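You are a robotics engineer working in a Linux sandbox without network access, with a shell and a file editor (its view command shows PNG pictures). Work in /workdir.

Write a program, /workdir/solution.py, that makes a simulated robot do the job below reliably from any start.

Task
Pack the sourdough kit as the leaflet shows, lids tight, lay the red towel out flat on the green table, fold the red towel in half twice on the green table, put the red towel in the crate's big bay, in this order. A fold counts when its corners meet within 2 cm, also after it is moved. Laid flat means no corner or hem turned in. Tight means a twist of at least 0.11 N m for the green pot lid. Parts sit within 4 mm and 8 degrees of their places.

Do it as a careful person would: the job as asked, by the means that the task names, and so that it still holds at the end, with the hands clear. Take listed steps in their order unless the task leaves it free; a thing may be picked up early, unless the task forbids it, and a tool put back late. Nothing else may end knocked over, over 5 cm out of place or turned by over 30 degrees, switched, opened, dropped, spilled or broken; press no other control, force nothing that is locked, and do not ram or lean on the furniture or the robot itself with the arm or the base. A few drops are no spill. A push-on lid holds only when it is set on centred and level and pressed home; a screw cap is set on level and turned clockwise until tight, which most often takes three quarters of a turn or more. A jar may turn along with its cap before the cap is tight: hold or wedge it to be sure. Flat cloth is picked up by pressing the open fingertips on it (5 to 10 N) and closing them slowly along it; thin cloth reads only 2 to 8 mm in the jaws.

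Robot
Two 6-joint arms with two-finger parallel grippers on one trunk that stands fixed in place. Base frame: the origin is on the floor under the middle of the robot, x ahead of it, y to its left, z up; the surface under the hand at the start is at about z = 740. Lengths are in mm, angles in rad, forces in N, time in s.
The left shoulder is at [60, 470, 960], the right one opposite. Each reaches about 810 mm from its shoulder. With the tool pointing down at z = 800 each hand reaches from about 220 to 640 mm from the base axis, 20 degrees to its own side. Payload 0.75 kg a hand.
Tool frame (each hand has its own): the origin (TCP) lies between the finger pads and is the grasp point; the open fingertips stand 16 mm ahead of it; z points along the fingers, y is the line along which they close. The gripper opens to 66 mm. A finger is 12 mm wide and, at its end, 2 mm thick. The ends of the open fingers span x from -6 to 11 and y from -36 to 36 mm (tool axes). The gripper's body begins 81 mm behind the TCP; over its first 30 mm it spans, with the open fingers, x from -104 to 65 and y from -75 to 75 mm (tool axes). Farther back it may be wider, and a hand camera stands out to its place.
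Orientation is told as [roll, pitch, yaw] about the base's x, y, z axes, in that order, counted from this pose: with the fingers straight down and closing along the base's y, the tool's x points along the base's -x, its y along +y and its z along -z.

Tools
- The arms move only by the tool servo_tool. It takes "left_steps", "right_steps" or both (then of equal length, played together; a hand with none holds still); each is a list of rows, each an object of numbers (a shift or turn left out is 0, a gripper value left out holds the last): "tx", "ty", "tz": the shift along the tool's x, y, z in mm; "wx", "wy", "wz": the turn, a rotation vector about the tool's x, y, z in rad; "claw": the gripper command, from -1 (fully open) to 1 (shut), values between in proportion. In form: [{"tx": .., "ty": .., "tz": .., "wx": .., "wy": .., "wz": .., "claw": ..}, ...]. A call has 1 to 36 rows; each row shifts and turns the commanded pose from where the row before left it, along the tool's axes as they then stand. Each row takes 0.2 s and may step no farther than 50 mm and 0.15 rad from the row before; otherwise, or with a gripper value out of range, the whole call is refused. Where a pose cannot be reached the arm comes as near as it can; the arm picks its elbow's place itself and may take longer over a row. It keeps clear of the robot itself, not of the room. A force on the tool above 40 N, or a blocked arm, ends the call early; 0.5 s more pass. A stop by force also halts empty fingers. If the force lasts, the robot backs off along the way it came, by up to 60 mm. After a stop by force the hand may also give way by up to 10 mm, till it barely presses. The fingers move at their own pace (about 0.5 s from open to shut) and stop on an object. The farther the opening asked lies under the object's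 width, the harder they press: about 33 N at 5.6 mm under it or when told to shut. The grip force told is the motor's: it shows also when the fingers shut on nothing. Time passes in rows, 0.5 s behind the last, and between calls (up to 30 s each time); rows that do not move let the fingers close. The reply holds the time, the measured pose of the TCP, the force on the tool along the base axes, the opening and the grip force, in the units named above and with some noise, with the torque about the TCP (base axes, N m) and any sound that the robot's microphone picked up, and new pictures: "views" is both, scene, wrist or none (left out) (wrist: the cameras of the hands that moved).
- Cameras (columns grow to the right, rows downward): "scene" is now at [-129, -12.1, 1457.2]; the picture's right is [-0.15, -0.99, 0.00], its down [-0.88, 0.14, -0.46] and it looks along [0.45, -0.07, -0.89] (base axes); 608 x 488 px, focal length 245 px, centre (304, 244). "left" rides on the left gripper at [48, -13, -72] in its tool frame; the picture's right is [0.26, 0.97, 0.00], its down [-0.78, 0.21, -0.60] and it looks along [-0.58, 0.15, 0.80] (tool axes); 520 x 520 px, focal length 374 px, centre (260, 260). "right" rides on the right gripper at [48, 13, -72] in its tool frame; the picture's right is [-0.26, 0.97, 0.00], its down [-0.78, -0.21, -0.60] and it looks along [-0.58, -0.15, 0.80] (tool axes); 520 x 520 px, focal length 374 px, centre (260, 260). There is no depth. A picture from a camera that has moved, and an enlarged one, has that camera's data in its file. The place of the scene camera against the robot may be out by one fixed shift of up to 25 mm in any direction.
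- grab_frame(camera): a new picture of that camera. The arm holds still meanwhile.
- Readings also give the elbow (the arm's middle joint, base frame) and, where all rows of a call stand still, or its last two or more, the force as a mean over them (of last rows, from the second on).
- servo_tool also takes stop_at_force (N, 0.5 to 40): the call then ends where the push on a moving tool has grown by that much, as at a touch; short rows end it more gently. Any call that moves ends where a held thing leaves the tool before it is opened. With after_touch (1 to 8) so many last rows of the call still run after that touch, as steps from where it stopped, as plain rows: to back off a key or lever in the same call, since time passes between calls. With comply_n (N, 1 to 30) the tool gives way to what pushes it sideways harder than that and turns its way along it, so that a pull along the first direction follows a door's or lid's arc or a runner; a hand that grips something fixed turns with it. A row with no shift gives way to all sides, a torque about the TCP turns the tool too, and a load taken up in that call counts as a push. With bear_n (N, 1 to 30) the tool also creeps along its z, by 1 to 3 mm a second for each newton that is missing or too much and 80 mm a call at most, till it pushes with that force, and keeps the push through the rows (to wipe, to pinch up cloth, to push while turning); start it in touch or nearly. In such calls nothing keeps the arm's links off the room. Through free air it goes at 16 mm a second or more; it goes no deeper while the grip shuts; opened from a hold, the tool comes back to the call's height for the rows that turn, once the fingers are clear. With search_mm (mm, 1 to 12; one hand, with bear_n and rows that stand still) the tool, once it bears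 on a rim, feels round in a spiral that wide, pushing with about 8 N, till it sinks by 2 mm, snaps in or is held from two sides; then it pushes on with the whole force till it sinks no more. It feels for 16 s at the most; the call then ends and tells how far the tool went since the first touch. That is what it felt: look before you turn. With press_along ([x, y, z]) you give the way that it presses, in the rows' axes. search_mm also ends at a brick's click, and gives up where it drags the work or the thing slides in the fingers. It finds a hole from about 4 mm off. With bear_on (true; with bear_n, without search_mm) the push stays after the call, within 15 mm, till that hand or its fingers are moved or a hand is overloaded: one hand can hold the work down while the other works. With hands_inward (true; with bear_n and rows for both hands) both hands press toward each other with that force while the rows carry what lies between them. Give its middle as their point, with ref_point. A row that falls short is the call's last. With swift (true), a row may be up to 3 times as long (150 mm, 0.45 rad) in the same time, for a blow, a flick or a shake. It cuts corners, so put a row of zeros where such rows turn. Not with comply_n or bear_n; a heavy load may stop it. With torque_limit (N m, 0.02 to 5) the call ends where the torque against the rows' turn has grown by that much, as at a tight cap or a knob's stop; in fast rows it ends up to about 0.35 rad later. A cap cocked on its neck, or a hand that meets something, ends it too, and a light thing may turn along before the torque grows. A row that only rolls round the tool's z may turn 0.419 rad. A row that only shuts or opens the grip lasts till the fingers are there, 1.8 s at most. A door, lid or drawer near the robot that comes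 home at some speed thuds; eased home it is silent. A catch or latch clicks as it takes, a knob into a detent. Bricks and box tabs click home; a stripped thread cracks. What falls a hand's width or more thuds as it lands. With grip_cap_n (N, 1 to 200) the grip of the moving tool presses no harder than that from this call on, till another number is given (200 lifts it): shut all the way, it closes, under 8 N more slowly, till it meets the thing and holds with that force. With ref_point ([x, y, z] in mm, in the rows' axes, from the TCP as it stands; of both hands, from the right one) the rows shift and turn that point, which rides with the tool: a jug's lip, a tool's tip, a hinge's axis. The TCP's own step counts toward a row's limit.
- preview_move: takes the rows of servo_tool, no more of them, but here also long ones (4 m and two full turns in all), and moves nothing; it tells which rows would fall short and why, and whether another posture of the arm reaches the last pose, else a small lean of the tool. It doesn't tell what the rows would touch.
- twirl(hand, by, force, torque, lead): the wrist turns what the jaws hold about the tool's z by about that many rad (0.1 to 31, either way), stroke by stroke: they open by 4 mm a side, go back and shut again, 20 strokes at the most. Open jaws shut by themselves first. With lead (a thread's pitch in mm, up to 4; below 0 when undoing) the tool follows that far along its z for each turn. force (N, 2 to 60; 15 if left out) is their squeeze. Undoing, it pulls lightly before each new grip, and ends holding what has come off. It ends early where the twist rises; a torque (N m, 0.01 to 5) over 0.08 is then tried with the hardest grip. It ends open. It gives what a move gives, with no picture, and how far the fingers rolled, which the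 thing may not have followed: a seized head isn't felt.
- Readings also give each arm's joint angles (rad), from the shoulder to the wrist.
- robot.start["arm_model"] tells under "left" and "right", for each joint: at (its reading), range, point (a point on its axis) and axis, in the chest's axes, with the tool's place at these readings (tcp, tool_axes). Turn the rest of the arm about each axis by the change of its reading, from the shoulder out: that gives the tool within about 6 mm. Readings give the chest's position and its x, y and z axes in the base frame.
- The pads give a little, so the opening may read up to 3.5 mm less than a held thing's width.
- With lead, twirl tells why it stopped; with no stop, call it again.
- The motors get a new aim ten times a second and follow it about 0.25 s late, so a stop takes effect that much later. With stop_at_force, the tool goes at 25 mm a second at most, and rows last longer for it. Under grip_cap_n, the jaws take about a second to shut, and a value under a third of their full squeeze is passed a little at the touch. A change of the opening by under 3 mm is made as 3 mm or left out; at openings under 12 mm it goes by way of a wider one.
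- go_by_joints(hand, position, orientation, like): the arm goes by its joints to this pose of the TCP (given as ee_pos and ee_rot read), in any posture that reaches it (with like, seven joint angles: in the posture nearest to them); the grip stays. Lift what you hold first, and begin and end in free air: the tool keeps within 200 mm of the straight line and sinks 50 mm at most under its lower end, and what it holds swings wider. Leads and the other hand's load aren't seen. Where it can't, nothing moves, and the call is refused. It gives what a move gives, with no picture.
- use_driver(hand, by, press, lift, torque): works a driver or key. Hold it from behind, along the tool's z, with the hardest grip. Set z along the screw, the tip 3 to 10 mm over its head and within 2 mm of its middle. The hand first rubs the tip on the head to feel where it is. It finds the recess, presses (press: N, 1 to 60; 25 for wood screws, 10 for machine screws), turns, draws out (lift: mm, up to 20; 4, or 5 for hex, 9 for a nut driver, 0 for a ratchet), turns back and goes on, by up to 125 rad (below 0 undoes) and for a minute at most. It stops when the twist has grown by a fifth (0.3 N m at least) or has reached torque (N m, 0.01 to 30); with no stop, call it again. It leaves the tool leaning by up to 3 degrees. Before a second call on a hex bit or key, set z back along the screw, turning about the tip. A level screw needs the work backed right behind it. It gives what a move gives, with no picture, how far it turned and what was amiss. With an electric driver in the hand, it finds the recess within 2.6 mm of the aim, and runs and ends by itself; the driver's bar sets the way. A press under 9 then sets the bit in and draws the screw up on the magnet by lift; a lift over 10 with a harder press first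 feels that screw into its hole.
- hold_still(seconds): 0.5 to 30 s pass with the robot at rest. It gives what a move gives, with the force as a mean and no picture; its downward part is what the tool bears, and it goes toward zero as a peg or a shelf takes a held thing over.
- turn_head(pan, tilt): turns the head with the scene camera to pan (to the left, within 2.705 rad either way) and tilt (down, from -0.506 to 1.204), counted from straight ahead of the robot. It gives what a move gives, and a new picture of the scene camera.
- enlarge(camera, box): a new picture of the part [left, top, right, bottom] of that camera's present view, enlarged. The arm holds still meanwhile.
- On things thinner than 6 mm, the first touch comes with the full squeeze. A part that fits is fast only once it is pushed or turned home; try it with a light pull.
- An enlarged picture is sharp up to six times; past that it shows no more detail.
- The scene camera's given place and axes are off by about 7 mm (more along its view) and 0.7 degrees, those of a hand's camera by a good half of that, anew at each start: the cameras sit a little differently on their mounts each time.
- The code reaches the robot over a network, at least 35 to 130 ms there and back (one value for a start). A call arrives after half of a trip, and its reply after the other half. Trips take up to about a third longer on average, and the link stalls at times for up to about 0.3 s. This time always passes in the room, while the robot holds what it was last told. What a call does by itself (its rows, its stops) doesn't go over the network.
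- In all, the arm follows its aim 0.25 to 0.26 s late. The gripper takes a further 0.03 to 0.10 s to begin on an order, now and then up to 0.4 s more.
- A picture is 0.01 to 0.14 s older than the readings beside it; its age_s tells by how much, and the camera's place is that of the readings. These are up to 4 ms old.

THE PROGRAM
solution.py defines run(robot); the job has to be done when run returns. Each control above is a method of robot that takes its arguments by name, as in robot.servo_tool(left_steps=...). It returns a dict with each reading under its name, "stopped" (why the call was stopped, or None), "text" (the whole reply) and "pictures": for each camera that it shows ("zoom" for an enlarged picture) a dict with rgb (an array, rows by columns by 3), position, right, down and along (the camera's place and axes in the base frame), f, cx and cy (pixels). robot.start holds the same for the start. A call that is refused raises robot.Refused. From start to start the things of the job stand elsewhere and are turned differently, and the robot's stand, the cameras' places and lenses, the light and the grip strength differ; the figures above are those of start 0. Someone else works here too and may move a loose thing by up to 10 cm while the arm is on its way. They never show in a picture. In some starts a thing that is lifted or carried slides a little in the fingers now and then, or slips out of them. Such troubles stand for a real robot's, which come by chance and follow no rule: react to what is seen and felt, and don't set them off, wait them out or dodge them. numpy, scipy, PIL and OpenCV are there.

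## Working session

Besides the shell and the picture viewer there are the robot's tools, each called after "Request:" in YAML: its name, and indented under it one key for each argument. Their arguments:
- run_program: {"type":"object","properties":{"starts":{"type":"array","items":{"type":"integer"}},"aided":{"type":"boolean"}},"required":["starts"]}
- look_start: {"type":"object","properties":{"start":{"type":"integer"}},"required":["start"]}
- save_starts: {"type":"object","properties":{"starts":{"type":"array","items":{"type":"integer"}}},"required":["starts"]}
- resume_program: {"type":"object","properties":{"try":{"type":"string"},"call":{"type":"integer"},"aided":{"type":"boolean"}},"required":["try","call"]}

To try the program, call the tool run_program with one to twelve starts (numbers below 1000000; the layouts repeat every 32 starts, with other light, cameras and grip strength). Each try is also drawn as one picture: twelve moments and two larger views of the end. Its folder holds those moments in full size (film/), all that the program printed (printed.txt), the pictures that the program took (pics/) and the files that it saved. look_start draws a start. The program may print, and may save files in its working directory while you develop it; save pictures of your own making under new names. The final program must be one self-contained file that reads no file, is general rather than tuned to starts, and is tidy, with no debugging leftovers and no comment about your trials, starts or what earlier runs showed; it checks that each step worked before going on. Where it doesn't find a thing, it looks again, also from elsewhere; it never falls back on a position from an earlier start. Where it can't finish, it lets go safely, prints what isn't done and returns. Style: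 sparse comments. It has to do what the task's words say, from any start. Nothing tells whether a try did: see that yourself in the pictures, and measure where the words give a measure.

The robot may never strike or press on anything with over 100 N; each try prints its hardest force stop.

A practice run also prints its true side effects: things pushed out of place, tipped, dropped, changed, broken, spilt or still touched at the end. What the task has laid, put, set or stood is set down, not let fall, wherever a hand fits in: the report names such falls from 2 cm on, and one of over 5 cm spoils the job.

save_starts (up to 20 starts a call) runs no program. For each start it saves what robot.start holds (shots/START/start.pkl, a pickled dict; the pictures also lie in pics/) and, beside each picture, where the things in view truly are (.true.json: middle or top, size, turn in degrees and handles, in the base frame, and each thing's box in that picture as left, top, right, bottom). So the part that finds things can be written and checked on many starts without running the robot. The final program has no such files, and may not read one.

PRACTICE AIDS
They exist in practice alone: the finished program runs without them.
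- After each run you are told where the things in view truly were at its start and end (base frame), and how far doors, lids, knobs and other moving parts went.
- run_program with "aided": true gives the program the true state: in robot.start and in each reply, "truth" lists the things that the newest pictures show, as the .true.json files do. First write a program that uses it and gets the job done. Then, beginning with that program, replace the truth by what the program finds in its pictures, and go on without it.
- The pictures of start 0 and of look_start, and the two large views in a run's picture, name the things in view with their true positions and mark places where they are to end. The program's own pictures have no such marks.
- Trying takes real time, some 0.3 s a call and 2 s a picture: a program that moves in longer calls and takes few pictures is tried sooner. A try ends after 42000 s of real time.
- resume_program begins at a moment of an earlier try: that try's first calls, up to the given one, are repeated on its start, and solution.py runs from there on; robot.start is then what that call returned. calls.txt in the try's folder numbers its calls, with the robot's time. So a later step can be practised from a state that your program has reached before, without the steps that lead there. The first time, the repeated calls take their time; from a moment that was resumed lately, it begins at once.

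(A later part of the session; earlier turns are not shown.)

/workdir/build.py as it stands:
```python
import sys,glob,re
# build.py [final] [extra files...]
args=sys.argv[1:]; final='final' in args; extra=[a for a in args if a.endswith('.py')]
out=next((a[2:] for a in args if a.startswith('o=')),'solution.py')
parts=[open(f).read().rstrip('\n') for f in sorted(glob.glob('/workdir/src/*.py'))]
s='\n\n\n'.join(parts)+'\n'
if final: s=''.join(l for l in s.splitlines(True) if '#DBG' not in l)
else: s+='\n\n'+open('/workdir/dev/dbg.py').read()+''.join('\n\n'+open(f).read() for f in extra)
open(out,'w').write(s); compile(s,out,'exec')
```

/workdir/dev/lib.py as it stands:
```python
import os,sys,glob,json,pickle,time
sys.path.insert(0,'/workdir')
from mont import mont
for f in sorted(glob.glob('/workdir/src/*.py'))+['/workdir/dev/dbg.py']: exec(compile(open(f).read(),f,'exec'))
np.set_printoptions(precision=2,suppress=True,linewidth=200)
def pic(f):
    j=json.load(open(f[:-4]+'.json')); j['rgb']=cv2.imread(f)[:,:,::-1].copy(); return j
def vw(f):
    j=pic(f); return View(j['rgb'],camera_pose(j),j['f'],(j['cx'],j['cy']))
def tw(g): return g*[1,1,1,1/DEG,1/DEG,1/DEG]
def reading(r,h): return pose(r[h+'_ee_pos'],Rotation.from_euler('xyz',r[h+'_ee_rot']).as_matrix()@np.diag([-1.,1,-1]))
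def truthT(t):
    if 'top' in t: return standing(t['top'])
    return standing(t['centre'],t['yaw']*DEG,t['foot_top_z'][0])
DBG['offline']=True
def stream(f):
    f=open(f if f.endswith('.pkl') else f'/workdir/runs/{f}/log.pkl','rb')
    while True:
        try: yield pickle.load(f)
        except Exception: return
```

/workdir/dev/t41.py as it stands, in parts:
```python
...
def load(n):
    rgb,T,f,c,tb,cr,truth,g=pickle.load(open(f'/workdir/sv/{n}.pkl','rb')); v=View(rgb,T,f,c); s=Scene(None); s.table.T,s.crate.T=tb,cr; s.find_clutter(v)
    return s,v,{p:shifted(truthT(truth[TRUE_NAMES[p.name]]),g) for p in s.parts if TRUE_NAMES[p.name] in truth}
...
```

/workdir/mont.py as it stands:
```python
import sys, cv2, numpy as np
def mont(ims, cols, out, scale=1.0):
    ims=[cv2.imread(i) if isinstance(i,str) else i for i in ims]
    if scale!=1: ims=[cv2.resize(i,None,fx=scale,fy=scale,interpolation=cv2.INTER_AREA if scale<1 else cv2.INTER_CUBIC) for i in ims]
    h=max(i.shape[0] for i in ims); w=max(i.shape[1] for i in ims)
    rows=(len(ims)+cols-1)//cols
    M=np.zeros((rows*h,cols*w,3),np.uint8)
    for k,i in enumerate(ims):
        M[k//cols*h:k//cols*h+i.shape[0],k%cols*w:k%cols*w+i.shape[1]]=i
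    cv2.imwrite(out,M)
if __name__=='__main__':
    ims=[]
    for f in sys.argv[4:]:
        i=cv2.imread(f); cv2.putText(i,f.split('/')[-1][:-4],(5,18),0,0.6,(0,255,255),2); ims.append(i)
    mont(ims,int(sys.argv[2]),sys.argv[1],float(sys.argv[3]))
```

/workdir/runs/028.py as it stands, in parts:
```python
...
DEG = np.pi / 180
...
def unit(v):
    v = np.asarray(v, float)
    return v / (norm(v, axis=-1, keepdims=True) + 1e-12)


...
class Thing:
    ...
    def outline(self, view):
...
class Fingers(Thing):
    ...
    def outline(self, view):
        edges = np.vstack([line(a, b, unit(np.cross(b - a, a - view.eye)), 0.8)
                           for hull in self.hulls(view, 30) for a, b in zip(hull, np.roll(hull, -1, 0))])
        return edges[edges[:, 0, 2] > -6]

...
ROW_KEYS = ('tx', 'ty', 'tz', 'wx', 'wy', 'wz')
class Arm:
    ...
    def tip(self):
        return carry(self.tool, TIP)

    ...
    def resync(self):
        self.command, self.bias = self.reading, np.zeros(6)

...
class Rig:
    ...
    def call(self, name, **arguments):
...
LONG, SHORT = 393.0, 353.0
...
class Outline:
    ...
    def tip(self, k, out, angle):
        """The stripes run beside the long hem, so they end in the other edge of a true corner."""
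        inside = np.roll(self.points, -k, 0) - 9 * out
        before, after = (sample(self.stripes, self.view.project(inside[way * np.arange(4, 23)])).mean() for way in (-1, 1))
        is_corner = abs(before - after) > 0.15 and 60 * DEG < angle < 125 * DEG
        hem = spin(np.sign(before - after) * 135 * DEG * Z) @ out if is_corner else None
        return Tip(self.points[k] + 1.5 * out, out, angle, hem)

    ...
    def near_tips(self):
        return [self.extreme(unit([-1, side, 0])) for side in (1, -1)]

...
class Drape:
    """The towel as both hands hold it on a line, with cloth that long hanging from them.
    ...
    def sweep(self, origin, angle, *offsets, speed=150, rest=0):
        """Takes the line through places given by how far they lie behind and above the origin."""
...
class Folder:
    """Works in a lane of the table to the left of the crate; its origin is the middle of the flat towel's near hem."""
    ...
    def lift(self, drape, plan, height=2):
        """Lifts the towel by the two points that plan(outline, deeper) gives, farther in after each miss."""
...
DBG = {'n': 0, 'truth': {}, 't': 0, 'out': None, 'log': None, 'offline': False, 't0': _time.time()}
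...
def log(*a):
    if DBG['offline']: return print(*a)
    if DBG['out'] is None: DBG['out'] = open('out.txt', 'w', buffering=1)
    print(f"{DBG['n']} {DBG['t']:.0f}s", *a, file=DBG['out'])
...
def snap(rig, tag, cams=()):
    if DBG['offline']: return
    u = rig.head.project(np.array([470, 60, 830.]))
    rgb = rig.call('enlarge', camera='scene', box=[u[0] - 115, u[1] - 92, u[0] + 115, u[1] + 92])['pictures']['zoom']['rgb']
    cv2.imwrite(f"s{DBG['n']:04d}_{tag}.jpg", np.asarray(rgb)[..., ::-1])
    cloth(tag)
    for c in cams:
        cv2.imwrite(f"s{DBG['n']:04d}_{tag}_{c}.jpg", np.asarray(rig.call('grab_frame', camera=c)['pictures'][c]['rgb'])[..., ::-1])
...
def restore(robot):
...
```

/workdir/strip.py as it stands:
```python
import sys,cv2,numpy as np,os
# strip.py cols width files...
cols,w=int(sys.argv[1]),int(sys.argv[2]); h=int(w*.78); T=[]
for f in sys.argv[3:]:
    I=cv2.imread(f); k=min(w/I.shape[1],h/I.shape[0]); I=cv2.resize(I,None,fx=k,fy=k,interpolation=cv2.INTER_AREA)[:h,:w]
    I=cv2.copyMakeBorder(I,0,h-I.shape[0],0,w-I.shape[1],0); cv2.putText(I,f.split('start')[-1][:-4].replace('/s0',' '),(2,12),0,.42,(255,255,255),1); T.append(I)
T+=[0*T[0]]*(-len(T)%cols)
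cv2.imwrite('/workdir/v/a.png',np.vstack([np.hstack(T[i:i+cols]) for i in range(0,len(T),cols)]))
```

View /workdir/v/a.png

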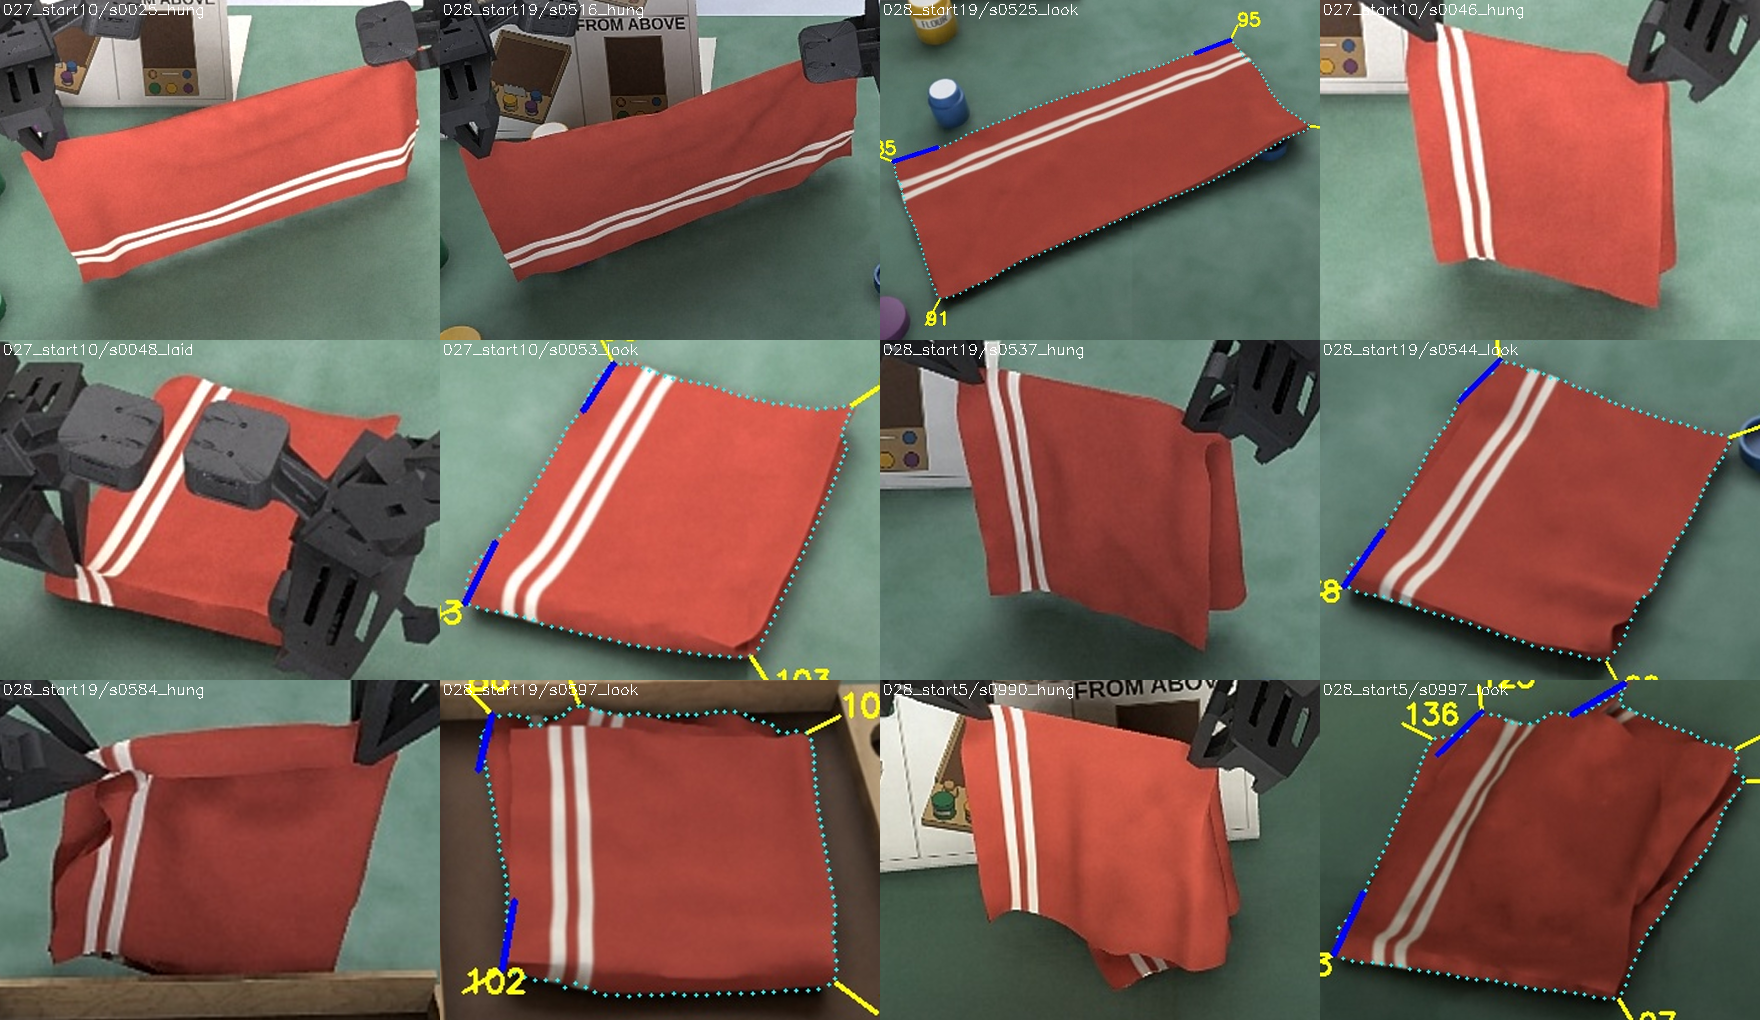

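```bash
cd /workdir; cat dev/x9.py ck.py; head -c 300 runs/027_start10/out.txt; head -3 runs/027_start10/calls.txt; cat src/40_rig.py src/55_plan.py
```

```text
def run(robot):
    rig, s, more = restore(robot); f = Folder(rig, s); p = Packer(rig, s)
    s.pots, s.lids, s.packed = [], [], [s.scraper, s.brush]
    if DBG['offline']: s.survey = lambda *a: None
    def fetch():
        if DBG['offline']: s.crate.T = standing((410, -228), 0.1)
        else: s.survey(); p.fetch_crate()
    for step in (f.flatten, lambda: f.iron(f.look()), f.fold_lengthwise, f.fold_across, fetch, f.stow):
        try: step()
        except Trouble as e: log('TROUBLE', e)
# ck.py rundir:call ... : states after those calls of the tries' own logs, keyed by the robot's time
import sys,zlib,base64
exec(open('/workdir/dev/lib.py').read())
S={}
for arg in sys.argv[1:]:
    d,n=arg.split(':'); n=int(n)
    f=max(f for f in glob.glob(f'runs/{d}/ck_*.pkl') if int(os.path.basename(f)[3:7])<=n); n0=int(os.path.basename(f)[3:7])
    st=pickle.load(open(f,'rb')); L=list(stream(d))
    for name,k,r,_ in L[n0:n]:
        for a in st['arms']:
            rows=k.get(a['side']+'_steps',[])
            for row in rows: a['command']=a['command']@nudged(pose(),np.array([row.get(x,0) for x in ROW_KEYS],float))
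            if rows and ('bear_n' in k or r['stopped']): a['command']=reading(r,a['side']); a['bias']=np.zeros(6)
    t=[r['time_s'] for _,_,r,_ in L[:n] if 'time_s' in r][-1]; st['more']['name']=arg; S[t]=st; print(arg,t)
open('/workdir/dev/state.py','w').write('STATE = %r\n'%base64.b64encode(zlib.compress(pickle.dumps(S))))
0 0s RESUME 021_start10:172 312.6
3 314s   look area 1.012 flaw 8.3 [395.4 355.6 393.7 354.7] [[268, -133], [623, -134], [623, 259], [268, 261]] [([618, 256], 96), ([270, 263], 85), ([266, -135], 86), ([622, -129], 101)]
3 314s   CLOTH  [[264, -130, 741], [616, -122, 746], [618, 262, 741], [266, 2671 3.8 s servo_tool
2 4.9 s turn_head
3 6.0 s hold_still
# ---------------------------------------------------------------- the robot

OPEN = 66.0
TIP = np.array([3.4, 0, 15.7])
PAD = np.array([2.6, 0, 11.7])
FIXED = spread(0, 0, 0, 0, 0, 0)
STIFFNESS = np.array([345, 345, 345, 200, 200, 200]) * 1000.0
ROW_KEYS = ('tx', 'ty', 'tz', 'wx', 'wy', 'wz')


class Arm:
    """One arm. Poses are true ones: the errors of its readings are learnt from its camera."""

    def __init__(self, rig, side):
        self.rig, self.side = rig, side
        self.shoulder = np.array(rig.reply['arm_model'][side]['point'][1]) + np.round(rig.reply['chest position'])
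        self.sign = np.sign(self.shoulder[1])
        self.errors = np.zeros(18)  # joint zeros, twist of the base, twist of the tool
        self.doubt = np.diag(np.r_[(DEG * np.array([1, .3, .4, 2.5, 2, 2.5])) ** 2,
                                   np.diag(spread(15, 15, 2, .15, .15, .1)), np.diag(spread(.8, .7, .5, .25, .3, .1))])
        self.mount = inverse(self.reading) @ camera_pose(rig.reply['pictures'][side])
        self.slack = np.zeros(6)
        self.command = pose(self.compensated(self.angles)[:3, 3], downward(0))
        self.bias = np.zeros(6)
        self.aim = self.load = self.hold = None

    @property
    def reading(self):
        R = Rotation.from_euler('xyz', self.rig.reply[self.side + '_ee_rot']).as_matrix()
        return pose(self.rig.reply[self.side + '_ee_pos'], R @ downward(0))

    @property
    def angles(self):
        return backward(self.shoulder, self.reading)

    @property
    def width(self):
        return self.rig.reply[self.side + '_grip_width']

    @property
    def tool(self):
        return self.true(self.angles, self.errors)

    @property
    def tip(self):
        return carry(self.tool, TIP)

    def frames(self, errors):
        return nudged(pose(self.shoulder), errors[6:12]), nudged(pose(), errors[12:])

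    def true(self, q, errors):
        base, tool = self.frames(errors)
        return base @ forward(0 * Z, q + errors[:6])[0] @ tool

    def joints(self, T):
        base, tool = self.frames(self.errors)
        return backward(0 * Z, inverse(base) @ T @ inverse(tool)) - self.errors[:6]

    def strain(self, T):
        """0 where the arm reaches the pose with ease, 1 at its limits."""
        w = wrist(T) - self.shoulder - self.errors[6:9]
        if norm(w) > REACH:
            return (norm(w) - REACH) / 40 + 1
        q = self.joints(T)
        return max(0, (norm(w) - REACH) / 40 + 1, (220 - norm(w[:2])) / 70, (0.55 - q[4]) / 0.33, (q[4] - 1.9) / 0.25,
                   (abs(q[5]) - 2.5) / 0.45, (abs(q[3]) - 2.4) / 0.5, (q[1] - 1.1) / 0.11)

    def radial(self, point):
        return bearing(point[:2] - self.shoulder[:2])

    def compensated(self, q):
        """The command under which the joints come to rest at q, given their sag and friction."""
        load = weight_moments(q)
        friction = np.array([4.0, 3.6 + 1.15 * abs(load[1]), 7.0, 2.2, 1.8, 5.0])
        return forward(self.shoulder, q + (friction * self.slack - 2.9 * load) / 1000)[0]

    def path(self, goal, speed=210.0, start=None, least=1):
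        start = self.tool if start is None else start
        qa, qb = self.joints(start), self.joints(goal)
        a, b = start[:3, 3], goal[:3, 3]
        halfway = self.true((qa + qb) / 2, self.errors)
        turn = norm(gap(start, halfway)[3:]) + norm(gap(halfway, goal)[3:])
        count = int(np.ceil(max(norm(b - a) / (0.2 * speed), turn / 0.11, np.abs(qb - qa).max() / 0.2, least)))
        strides = np.ones(count) if count < 2 else np.r_[0.5, np.ones(count - 1), 0.6, 0.2]
        return [pose(a + s * (b - a), self.true(qa + s * (qb - qa), self.errors)[:3, :3])
                for s in np.cumsum(strides) / strides.sum()]

    def row(self, command):
        step = gap(pose(), inverse(self.command) @ command)
        step /= max(1, norm(step[:3]) / 49.5, norm(step[3:]) / 0.149)
        self.command = self.command @ nudged(pose(), step)
        return dict(zip(ROW_KEYS, map(float, step)))

    def rows(self, path):
        rows, last = [], self.angles
        for T in path:
            q = self.joints(T)
            self.slack = np.clip(self.slack + (q - last) / 0.004, -1, 1)
            rows.append(self.row(nudged(self.compensated(q), self.bias)))
            last = q
        return rows

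    def resync(self):
        self.command, self.bias = self.reading, np.zeros(6)

    def go(self, *goals, **options):
        return self.rig.go(*[{self: goal} for goal in goals], **options)

    def miss(self, goal, point=TIP):
        return carry(self.tool, point) - carry(goal, point)

    def nudge(self, by, point=TIP):
        """A small shift of a point of the tool. The wrist, whose joints stick least, makes most of it."""
        centre = wrist(self.command)
        lever = carry(self.command, point) - centre
        turn = 0.7 * np.cross(lever, by * (1, 1, 0)) / (lever @ lever)
        command = pose(centre + by - np.cross(turn, lever), spin(turn) @ self.command[:3, :3]) @ pose(LINKS[4])
        self.act([self.row(command)])

    def lower(self, goal, point=TIP, stride=3.0, push=6.0, gate=None):
        """Sinks to the goal in short steered steps, or till the command is ahead by push; returns the height left.

        Down to the height gate it sinks slowly unless it is well centred."""
        lag, miss = 0.0, self.miss(goal, point)
        for _ in range(40):
            if miss[2] < 0.7 or lag > push:
                break
            down = min(stride, miss[2] + 0.5)
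            if gate is not None and gate + 1 < miss[2] < gate + 7 and norm(miss[:2]) > 1.0:
                down = 1.2
            self.nudge(np.r_[-0.6 * np.clip(miss[:2], -4, 4), -down], point)
            height, miss = miss[2], self.miss(goal, point)
            lag = max(0.85 * lag + down - (height - miss[2]), 0)
            log('     lower', miss, '%.1f' % lag)  #DBG
        return miss[2]

    def pressing(self, force, start):
        """The command, past the pose start, under which the joints push straight down."""
        q = self.joints(start)
        return self.true(q - force * forward(0 * Z, q)[1][2] / STIFFNESS, self.errors)

    def press(self, force, start):
        return self.rig.follow({self: self.path(self.pressing(force, start), 80, self.aim)}, touching=True)

    def roll(self, angle, step=0.14, **options):
        """Turns the last joint alone."""
        count = int(np.ceil(abs(angle) / step))
        self.command = self.command @ pose(R=spin(angle * Z))
        return self.act([{'wz': float(angle / count)}] * count, **options)

    def grip(self, opening, steps=1, **options):
        claws = 1 - 2 * np.linspace(self.width, opening, steps + 1)[1:] / OPEN
        return self.act([{'claw': float(np.clip(claw, -1, 1))} for claw in claws], **options)

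    def check_load(self):
        if self.load and self.width < max(self.load.girth(self.hold) - 12, 0.8):
            part, self.load = self.load, None
            part.T = None
            raise Trouble(f'the {part.name} slipped out of the fingers')

    def act(self, rows, **options):
        reply = self.rig.call('servo_tool', **{self.side + '_steps': rows}, **options)
        if 'bear_n' in options or reply['stopped']:
            self.resync()
        return reply

    def picture(self):
        """What the hand's camera sees, placed in the tool frame."""
        shot = self.rig.call('grab_frame', camera=self.side)['pictures'][self.side]
        return View(shot['rgb'], self.mount, shot['f'], (shot['cx'], shot['cy']))

    def find_mount(self, views):
        """Places the camera by the outline of the open fingers, against the brightest of all the backgrounds."""
        view = View(np.max([view.rgb for view in views], 0), self.mount, views[0].f, views[0].centre + 0.5)
        fingers = Fingers(self.width)
        slide(view, fingers, [pose()], np.array(list(itertools.product(range(-12, 13), repeat=3))))
        view.T, fingers.T = inverse(fingers.T) @ view.T, pose()
        align(view, {fingers: FIXED}, (), spread(5, 4, 5, .3, .3, .3), (4, 3, 2, 2), self.mount, any_edge=True)
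        log('  mount', self.side, '%.2f' % align(view, {fingers: FIXED}, reaches=(2,), any_edge=True)[0][fingers], tw(gap(self.mount, view.T)))  #DBG
        self.mount = view.T

    def camera_model(self):
        """The camera's pose, and how it changes with the errors."""
        q = self.angles
        T = self.true(q, self.errors) @ self.mount
        return T, np.array([gap(T, self.true(q, self.errors + 1e-5 * e) @ self.mount) for e in np.eye(18)]).T * 1e5


class Rig:
    """The robot: both arms and the scene camera."""

    def __init__(self, robot):
        self.robot, self.reply = robot, robot.start
        self.left, self.right = Arm(self, 'left'), Arm(self, 'right')
        self.arms = self.left, self.right
        self.head, self.sounds = None, ''

    def call(self, name, **arguments):
        try:
            reply = getattr(self.robot, name)(**arguments)
        except self.robot.Refused as refusal:
            for arm in self.arms:
                arm.resync()
            raise Trouble(f'a call was refused: {refusal}') from None
        record(name, arguments, reply)  #DBG
        self.sounds += str(reply.get('heard', ''))
        if 'left_ee_pos' in reply:
            self.reply = reply
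        return reply

    def follow(self, paths, rest=0, touching=False, **options):
        """Plays the paths together; tells whether they ran to their end."""
        count = max(map(len, paths.values())) + rest
        for arm, path in paths.items():
            arm.aim = path[-1]
        rows = {arm: arm.rows(path + path[-1:] * (count - len(path))) for arm, path in paths.items()}
        for at in range(0, count, 36):
            reply = self.call('servo_tool', **{arm.side + '_steps': rows[arm][at:at + 36] for arm in paths},
                              **options)
            if reply['stopped'] or any('out of reach' in key for key in reply):
                for arm in paths:
                    arm.resync()
                return False
        if not touching:
            for arm in paths:
                arm.bias = gap(arm.compensated(arm.angles), arm.command)
        return True

    def go(self, *legs, speed=210.0, **options):
        """Moves the arms in step through the legs, each of which gives a pose for every arm that moves."""
        paths = {arm: [arm.tool] for arm in legs[0]}
        for leg in legs:
            count = max(len(arm.path(goal, speed, paths[arm][-1])) for arm, goal in leg.items())
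            for arm, goal in leg.items():
                paths[arm] += arm.path(goal, speed, paths[arm][-1], max(count - 2, 1))
        return self.follow({arm: path[1:] for arm, path in paths.items()}, **options)

    def park(self, arms=None):
        paths = {}
        for arm in arms or self.arms:
            goal = pose([290, arm.sign * 620, 1000], downward(0))
            if norm(gap(arm.tool, goal)[:3]) > 40:
                raised = shifted(arm.tool, max(900 - arm.tool[2, 3], 0) * Z)
                paths[arm] = arm.path(raised) + arm.path(goal, start=raised)
        if paths:
            self.follow(paths)

    def face(self, pan, tilt):
        self.call('turn_head', pan=pan, tilt=tilt)
        self.call('hold_still', seconds=0.5)
        shot = self.call('grab_frame', camera='scene')['pictures']['scene']
        self.head = View(shot['rgb'], camera_pose(shot), shot['f'], (shot['cx'], shot['cy']))

    def overview(self, points, f):
        """An enlarged scene picture of focal length f, tiled so as to cover the points."""
        size = self.head.size
        pixels = np.clip(self.head.project(points), 0, size)
        tile = size * self.head.f / f
        counts = np.minimum(np.ceil(np.ptp(pixels, axis=0) / tile - 0.02), size // tile).astype(int)
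        corner = np.clip((pixels.min(0) + pixels.max(0) - counts * tile) / 2, 0, size - counts * tile)
        shots = [[self.call('enlarge', camera='scene', box=np.r_[corner + tile * (i, j), corner + tile * (i + 1, j + 1)]
                            .tolist())['pictures']['zoom'] for i in range(counts[0])] for j in range(counts[1])]
        shot = shots[0][0]
        return View(np.vstack([np.hstack([shot['rgb'] for shot in row]) for row in shots]),
                    self.head.T, shot['f'], (shot['cx'], shot['cy']))
# ---------------------------------------------------------------- keeping clear

PLATE = 200, 833  # front edge and top of the plate that bears the arms
BODY = np.array([[x, y, -81.0] for x in np.linspace(-104, 65, 13) for y in np.linspace(-75, 75, 11)
                 if abs(x) < 50 or abs(y) < 40]
                + [[65, y, z] for z in np.linspace(-72, -150, 6) for y in np.linspace(-45, 45, 7)])


def hand_points(opening):
    fingers = [[x, side * (opening / 2 + y), TIP[2] - d] for d in range(0, 97, 8) for side in (-1, 1)
               for x in np.linspace(-3 - .353 * d, 10 + .196 * d, 3 + d // 30) for y in (.095 * d, 2 + .445 * d)]
    return np.vstack([fingers, BODY])


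def reaching(arm, point, R, least=0, toward=None):
    """The pose with the fingertips at the point and the axes R leant outward by as nearly least degrees as will do."""
    axis, options = np.cross(heading(arm.radial(point) if toward is None else toward), Z), []
    for lean in sorted(range(0, 85, 2), key=lambda lean: abs(lean - least)):
        T = pose(point, spin(lean * DEG * axis) @ R) @ pose(-TIP)
        options.append((arm.strain(T), T))
        if options[-1][0] < 0.6:
            break
    return min(options, key=first)[1]


def slanted(T, point):
    """The pose leant a little more about that point of the tool."""
    return pose(carry(T, point), spin(9 * DEG * unit(np.cross(T[:3, 2], Z))) @ T[:3, :3]) @ pose(-point)


class Relief:
    """How high things stand on the table, widened by margins of -1 to 4 cells; the first leaves out the soft towel."""

    def __init__(self, scene, *without):
        hard = TABLE + scene.leaflet
        hard[GRID[..., 0] < PLATE[0]] = PLATE[1]
        for thing in scene.known:
            if thing not in without:
                for corners in thing.corners():
                    corners = carry(thing.T, corners)
                    hard = np.maximum(hard, footprint(corners) * np.float32(corners[:, 2].max()))
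        self.rig, self.heights = scene.rig, hard if 'towel' in without else np.maximum(hard, TABLE + scene.towel)
        self.maps = np.array([cv2.erode(hard, disk(1))] + [cv2.dilate(self.heights, disk(margin)) for margin in range(5)])

    def depths(self, points):
        """How deep the points reach into the relief, for each margin."""
        i, j = cells(points).T
        return (self.maps[:, i, j] - points[:, 2]).max(1)

    def cost(self, arm, T, points, rise=80):
        """How awkward and how tight the pose is; about 40 at the limit of what can be done."""
        strain = max(arm.strain(T), arm.strain(shifted(T, rise * Z)))
        if strain > 1:
            return np.inf
        depths, q = self.depths(carry(T, points)), arm.joints(T)
        return (np.inf if depths[0] > 0 else
                np.clip(depths[1:], 0, 8) @ (6, 2, 1, .5, .3) + 40 * strain ** 3 + 2 * abs(q[3]) + 1.5 * q[5] ** 2)

    def best_pose(self, arm, part, place, hold, play):
        """The cost and the tool pose of the best way to have the part, held so, at that place, with play for the fingers."""
        points, best = hand_points(min(part.girth(hold) + play, OPEN)), (np.inf, None)
        for turn in range(part.turns):
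            T = place @ pose(R=spin(2 * np.pi * turn / part.turns * Z)) @ inverse(hold)
            if abs(T[2, 1]) < 0.15:
                cramped = 0 if part.is_round else 100 * max(arm.strain(slanted(T, TIP)) - 0.85, 0)
                best = min(best, (self.cost(arm, T, points) + cramped, T), key=first)
        return best

    def route(self, arm, goal):
        """Up, across over everything and down to the goal."""
        points, path = hand_points(arm.width), [arm.tool]
        if arm.load:
            points = np.vstack([points] + [carry(arm.hold, corners) for corners in arm.load.corners()])
        top = max(T[2, 3] + self.depths(carry(T, points))[-1] for T in path + arm.path(goal, 60)) + 15
        if not arm.load and norm(arm.miss(goal)[:2]) > 40:
            top = max(top, TABLE + 95)
        for T in [shifted(T, (top - T[2, 3]) * Z) for T in (arm.tool, goal) if T[2, 3] < top] + [goal]:
            path += arm.path(T, start=path[-1])
        return path[1:]

    def travel(self, goals, rest=2):
        for _ in range(3):
            self.rig.follow({arm: self.route(arm, goal) for arm, goal in goals.items()}, rest)
            for arm in goals:
                arm.check_load()
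            if all(norm(arm.miss(goal)) < 12 for arm, goal in goals.items()):
                return
        raise Trouble('an arm is held up')
```

```bash
cd /workdir; cat > dev/h4.py <<'E'
def rel(rig, tag, pic=True):
    if pic: snap(rig, tag)
    t = DBG['truth'].get('red towel')
    if not t: return
    C = np.array(t['own_corners']) + DBG.get('gauge', 0); a, b = (arm.tip for arm in rig.arms)
    u = unit((a - b) * [1, 1, 0]); mid = (a + b) / 2
    log('REL', tag, ' '.join('%d,%d,%d' % tuple(x) for x in np.c_[(C - mid) @ u, (C - mid) @ np.cross(u, Z), mid[2] - C[:, 2]]))
def jerk(rig, steps):
    r = rig.call('servo_tool', swift=True, **{arm.side + '_steps': [dict(zip(ROW_KEYS, map(float, arm.command[:3, :3].T @ s))) for s in steps] for arm in rig.arms})
    log('jerk', r['stopped'], [arm.width for arm in rig.arms])
    if r['stopped']:
        for arm in rig.arms: arm.resync()
E
cat > dev/x10.py <<'E'
def run(robot):
    rig, s, more = restore(robot); f = Folder(rig, s)
    s.pots, s.lids, s.parts, s.packed = [], [], [], []
    def plan(outline, deeper):
        left, right = (tip.point for tip in outline.near_tips())
        along = (26 + deeper) * unit(left - right)
        return left + np.cross(along, Z) - along, right + np.cross(along, Z) + along
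    d = f.lift(Drape(f.hands, SHORT - 44, True, 45 * DEG), plan)
    rel(rig, 'lifted')
    rig.call('hold_still', seconds=2); rel(rig, 'wait2')
    rig.call('hold_still', seconds=5); rel(rig, 'wait7')
    d.sweep(f.origin, 0, (130, 420), rest=6); rel(rig, 'centre')
    jerk(rig, [k * 90 * Z for k in (1, -1, 1, -1, 1, -1, 0, 0, 0, 0, 0)]); rel(rig, 'bounce')
    jerk(rig, [k * X for k in (30, -60, 60, -60, 50, -40, 30, -20, 10, 0, 0, 0, 0, 0, 0)]); rel(rig, 'shake')
    jerk(rig, [k * X for k in (70, -140, 140, -140, 110, -80, 60, -40, 20, 0, 0, 0, 0, 0, 0)]); rel(rig, 'shake2')
    rig.call('hold_still', seconds=2); rel(rig, 'wait')
E
python3 ck.py 021_start10:172; python3 build.py dev/state.py dev/h4.py dev/x10.py
```

```text
021_start10:172 311.5
```

Request:
resume_program:
  try: "021_start10"
  call: 172
  aided: true

```text
start 10: the program ran to its end; ended at 346 s after 28 calls; force stops 0; side effects: sk flour lid is still touched; sk seed lid is still touched; sk salt is still touched; sk salt lid is still touched; sk brush is still touched; sk rest is still touched; picture: runs/029_start10/film.png
truly, at the start (base frame, mm): sourdough kit crate middle [568.0, -272.0, 758.0], turned 57.0 degrees; starter pot middle [577.0, 436.0, 771.0], turned -83.0 degrees; flour pot middle [328.0, 559.0, 768.0], turned 99.0 degrees; seed pot middle [663.0, 446.0, 765.0], turned -128.0 degrees; salt pot middle [674.0, 184.0, 762.0], turned -143.0 degrees; round flour brush middle [582.0, 232.0, 768.0], turned -7.0 degrees; small bowl scraper middle [305.0, 435.0, 776.0], turned -86.0 degrees; green pot lid middle [409.0, 451.0, 747.0], turned -75.0 degrees; yellow pot lid middle [494.0, 332.0, 747.0], turned 78.0 degrees; purple pot lid middle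 [353.0, 287.0, 747.0], turned -14.0 degrees; blue pot lid middle [599.0, 100.0, 747.0], turned 80.0 degrees; red towel middle [406.0, 58.0, 758.0], its own corners [[461.0, 75.0, 741.0], [524.0, 0.0, 759.0], [342.0, 39.0, 741.0], [322.0, 189.0, 741.0]], 29% lying open; green table top [600.0, 80.0, 740.0], turned -90.0 degrees; crate's big bay top [516.0, -238.0, 745.0], turned 57.0 degrees; scraper rest middle [305.0, 435.0, 749.0], turned -86.0 degrees
truly, at the end (base frame, mm): sourdough kit crate middle [531.0, -369.0, 758.0], turned 65.0 degrees; starter pot middle [583.0, 504.0, 771.0], turned -83.0 degrees; flour pot middle [328.0, 559.0, 768.0], turned 99.0 degrees; seed pot middle [663.0, 446.0, 765.0], turned -128.0 degrees; salt pot middle [27.0, 117.0, 855.0], turned 152.0 degrees; round flour brush middle [-39.0, 160.0, 861.0], turned -84.0 degrees; small bowl scraper middle [-41.0, 95.0, 863.0], turned -104.0 degrees; green pot lid middle [409.0, 451.0, 747.0], turned -75.0 degrees; yellow pot lid middle [25.0, 163.0, 840.0], turned -3.0 degrees; purple pot lid middle [25.0, 227.0, 840.0], turned -81.0 degrees; blue pot lid middle [91.0, 103.0, 840.0], turned 40.0 degrees; red towel middle [411.0, 64.0, 1063.0], its own corners [[398.0, -92.0, 1198.0], [409.0, -129.0, 906.0], [425.0, 255.0, 895.0], [397.0, 234.0, 1181.0]], 17% lying open; crate's big bay top [475.0, -343.0, 745.0], turned 65.0 degrees
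```

```bash
cd /workdir; cp solution.py runs/029.py; grep "REL\|jerk\|pinch" runs/029_start10/out.txt; python3 strip.py 4 400 runs/029_start10/s*_{lifted,wait7,centre,bounce,shake,shake2,wait}.jpg
```

```text
10 325s pinch left [313.8 219.1 742. ] lean 0 [-2.5  0.9 -1.1] 2.8 50.0
10 325s pinch right [310.1 -91.9 742. ] lean 0 [-3.1  0.5 -0.9] 2.5 50.0
13 330s REL lifted -161,1,3 -190,33,295 193,40,296 166,-6,10
15 332s REL wait2 -161,2,4 -190,15,297 194,22,298 166,-6,11
17 338s REL wait7 -161,2,4 -190,16,297 194,22,298 166,-6,11
19 340s REL centre -162,2,4 -189,9,297 194,18,298 167,-4,12
20 342s jerk None [2.5, 2.5]
21 342s REL bounce -164,2,0 -197,11,293 186,22,303 168,-5,17
22 342s jerk None [2.5, 2.5]
23 342s REL shake -161,2,0 -197,16,292 186,24,302 166,-5,16
24 343s jerk None [2.5, 2.5]
25 343s REL shake2 -161,2,0 -197,16,292 186,21,303 164,-4,17
27 346s REL wait -161,2,0 -197,14,292 186,22,303 164,-5,17
```

View /workdir/v/a.png

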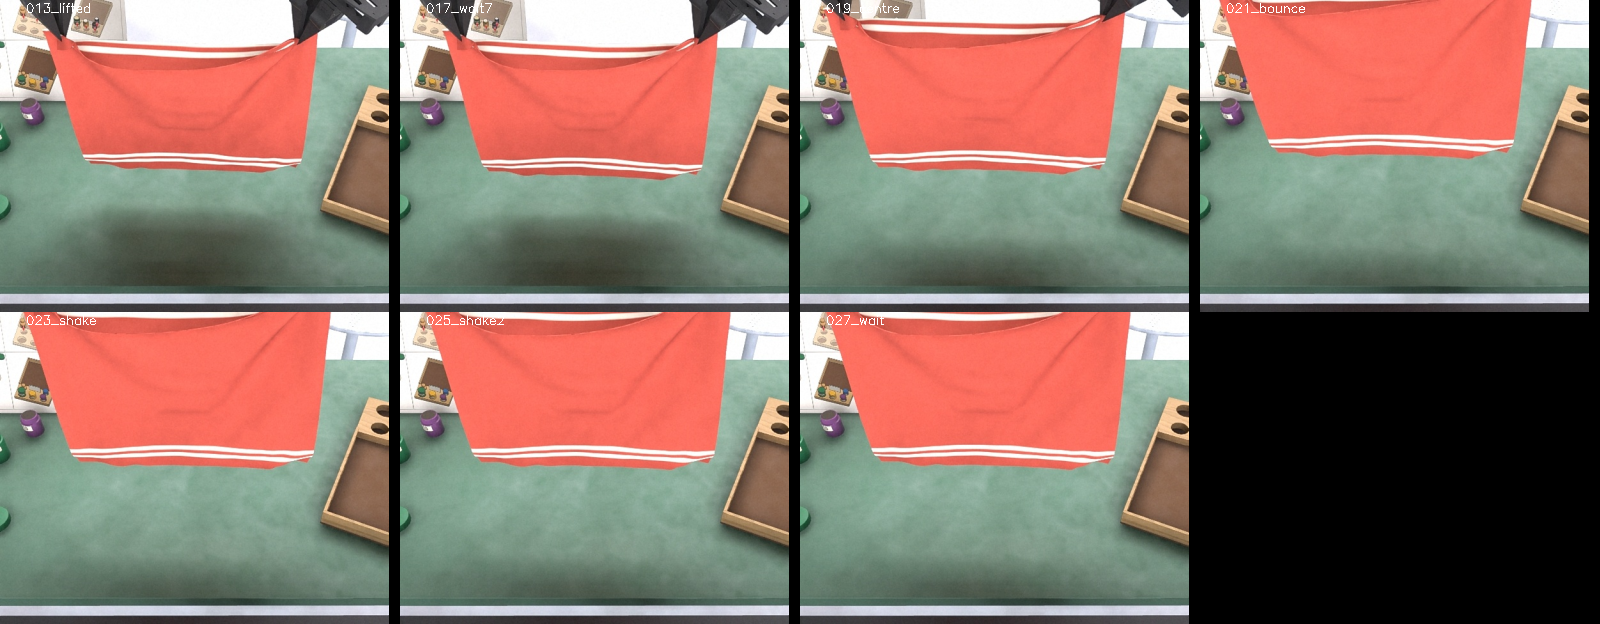

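```bash
cd /workdir/dev; python3 - <<'E'
from lib import *
L=list(stream('029_start10'))
for i in (0,12,18,19,21,23,len(L)-1):
    n,k,r,t=L[i]; print(i+1,n,'real %.0f'%t,r.get('time_s'),r.get('left_ee_pos'), r['text'][:700] if i in(19,21) else '')
E
ls -la --time-style=full-iso ../runs/029_start10 | head -8; ps aux | grep t45 | head -3; ls ../sv/q_*
```

```text
1 hold_still real 2616 313.7 [281.8, 627.3, 1000.4] 
13 enlarge real 2847 None None 
19 enlarge real 2992 None None 
20 servo_tool real 3011 341.5 [393.7, 229.8, 1212.0] time_s: 341.5
left_ee_pos: [393.7, 229.8, 1212.0]
left_ee_rot: [-0.081, -0.039, 0.835]
left_ft_force: [1.9, -1.0, 1.3]
left_ft_torque: [-0.02, 0.04, -0.01]
left_grip_width: 2.5
left_grip_force: 6.0
left_joint angles: [0.639, 0.375, 0.0, 0.494, -0.035, 2.189, 1.449]
left_elbow: [193.0, 371.9, 1216.9]
left hand out of reach, approached as far as the arm can: row 1 (row 1: joint 5 at its end (1 is at the shoulder); short by 63.0 mm and 0.0 rad)
right_ee_pos: [392.4, -97.2, 1218.1]
right_ee_rot: [0.429, 0.036, -0.778]
right_ft_force: [-2.8, -3.5, -4.5]
right_ft_torque: [0.0, -0.08, 0.04]
right_grip_width: 2.5
right_grip_force: 17.0
right_joint angles: [0.836, 0.52, 0.0, 0.283, 0.016, 1.909, 1.63
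22 servo_tool real 3023 342.3 [397.9, 226.8, 1211.8] time_s: 342.3
left_ee_pos: [397.9, 226.8, 1211.8]
left_ee_rot: [-0.094, -0.04, 0.827]
left_ft_force: [-1.4, 0.6, -3.4]
left_ft_torque: [-0.45, -0.56, 0.02]
left_grip_width: 2.5
left_grip_force: 5.4
left_joint angles: [0.639, 0.394, 0.0, 0.464, -0.037, 2.187, 1.442]
left_elbow: [196.9, 369.0, 1213.9]
left hand out of reach, approached as far as the arm can: row 1 (row 1: joint 5 at its end (1 is at the shoulder); short by 26.0 mm and 0.0 rad)
right_ee_pos: [393.0, -96.0, 1217.3]
right_ee_rot: [0.428, 0.037, -0.777]
right_ft_force: [-3.5, -2.7, -2.4]
right_ft_torque: [0.02, -0.06, 0.02]
right_grip_width: 2.5
right_grip_force: 16.5
right_joint angles: [0.836, 0.538, 0.0, 0.25, 0.017, 1.923, 1.6
24 servo_tool real 3038 343.1 [401.4, 225.8, 1210.1] 
27 enlarge real 3075 None None 
total 2796
drwxr-xr-x  4 agent agent    4096 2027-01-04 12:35:04.512724061 +0000 .
drwxr-xr-x 91 agent agent    4096 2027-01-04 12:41:50.140706732 +0000 ..
-rw-r--r--  1 agent agent    4309 1970-01-01 00:00:00.000000000 +0000 calls.txt
drwxr-xr-x  2 agent agent    4096 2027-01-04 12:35:04.500724061 +0000 film
-rw-r--r--  1 agent agent 1277859 1970-01-01 00:00:00.000000000 +0000 film.png
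-rw-r--r--  1 agent agent  104317 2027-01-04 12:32:32.116730571 +0000 log.pkl
-rw-r--r--  1 agent agent    3269 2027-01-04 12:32:32.122098326 +0000 out.txt
agent     9901  0.0  0.0   4320  2676 ?        S    12:41   0:00 grep t45
../sv/q_028_0.pk
../sv/q_028_11.pk
../sv/q_028_13.pk
../sv/q_028_20.pk
../sv/q_028_31.pk
../sv/q_028_5.pk
```

```bash
cd /workdir; ls runs/029_start10/film; python3 -c "
import cv2
I=cv2.imread('runs/029_start10/film.png'); print(I.shape)
h=I.shape[0]; cv2.imwrite('v/a.png',I[int(h*.58):])"
```

```text
00_0s.png
01_22s.png
02_41s.png
03_66s.png
04_93s.png
05_117s.png
06_150s.png
07_177s.png
08_213s.png
09_252s.png
10_302s.png
11_346s.png
(1000, 1280, 3)
```

View /workdir/v/a.png

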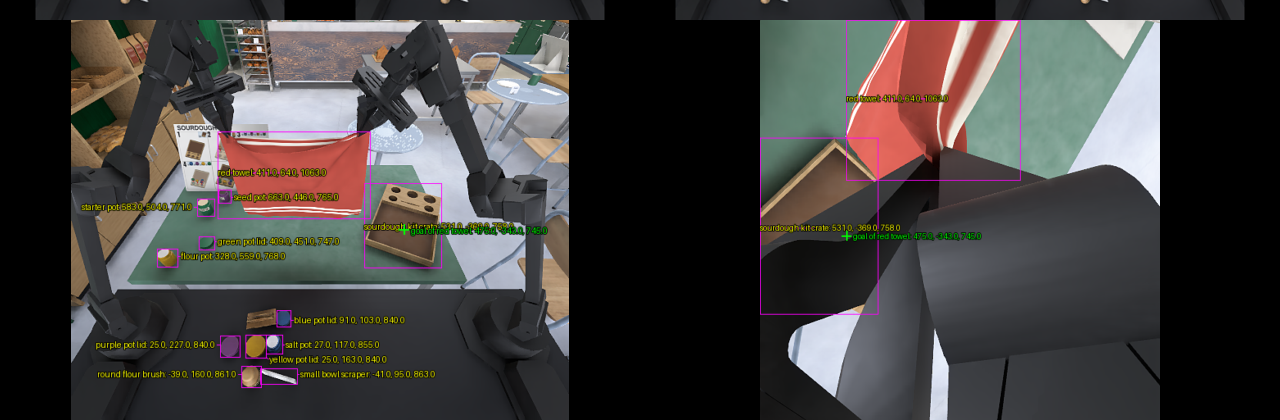

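```bash
cd /workdir/dev; python3 - <<'E'
from lib import *
B=[]
P=np.array([[200,y,800.] for y in range(-400,401,50)])
for f in glob.glob('../runs/02[18]_start*/pics/*_left.json')+glob.glob('../runs/02[18]_start*/pics/*_right.json')+glob.glob('../runs/01[59]_start*/pics/*t.json'):
    j=json.load(open(f)); d=P-j['position']; z=d@j['along']; u=d@j['right']/z*j['f']; v=d@j['down']/z*j['f']
    n=((z>30)&(abs(u)<250)&(abs(v)<250)).sum()
    if n and j['position'][0]>260: B.append((n*(j['position'][0]-200)/(j['position'][2]-700),f))
B.sort(reverse=True); print(len(B),B[:8])
fs=[f[:-5]+'.png' for _,f in B[:24:6]]
I=np.hstack([np.uint8(255*(cv2.resize(cv2.imread(f),(400,400))/255)**.6) for f in fs]); cv2.imwrite('../v/a.png',I)
E
```

```text
31 [(np.float64(23.090090090090087), '../runs/028_start5/pics/662_right.json'), (np.float64(17.762811127379205), '../runs/028_start0/pics/137_right.json'), (np.float64(16.046760563380282), '../runs/028_start11/pics/951_right.json'), (np.float64(11.039322444041142), '../runs/028_start11/pics/488_right.json'), (np.float64(9.763942931258104), '../runs/028_start5/pics/078_right.json'), (np.float64(9.03693754197448), '../runs/028_start5/pics/081_right.json'), (np.float64(8.814621409921669), '../runs/028_start5/pics/085_right.json'), (np.float64(5.31719532554257), '../runs/028_start11/pics/841_right.json')]
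```

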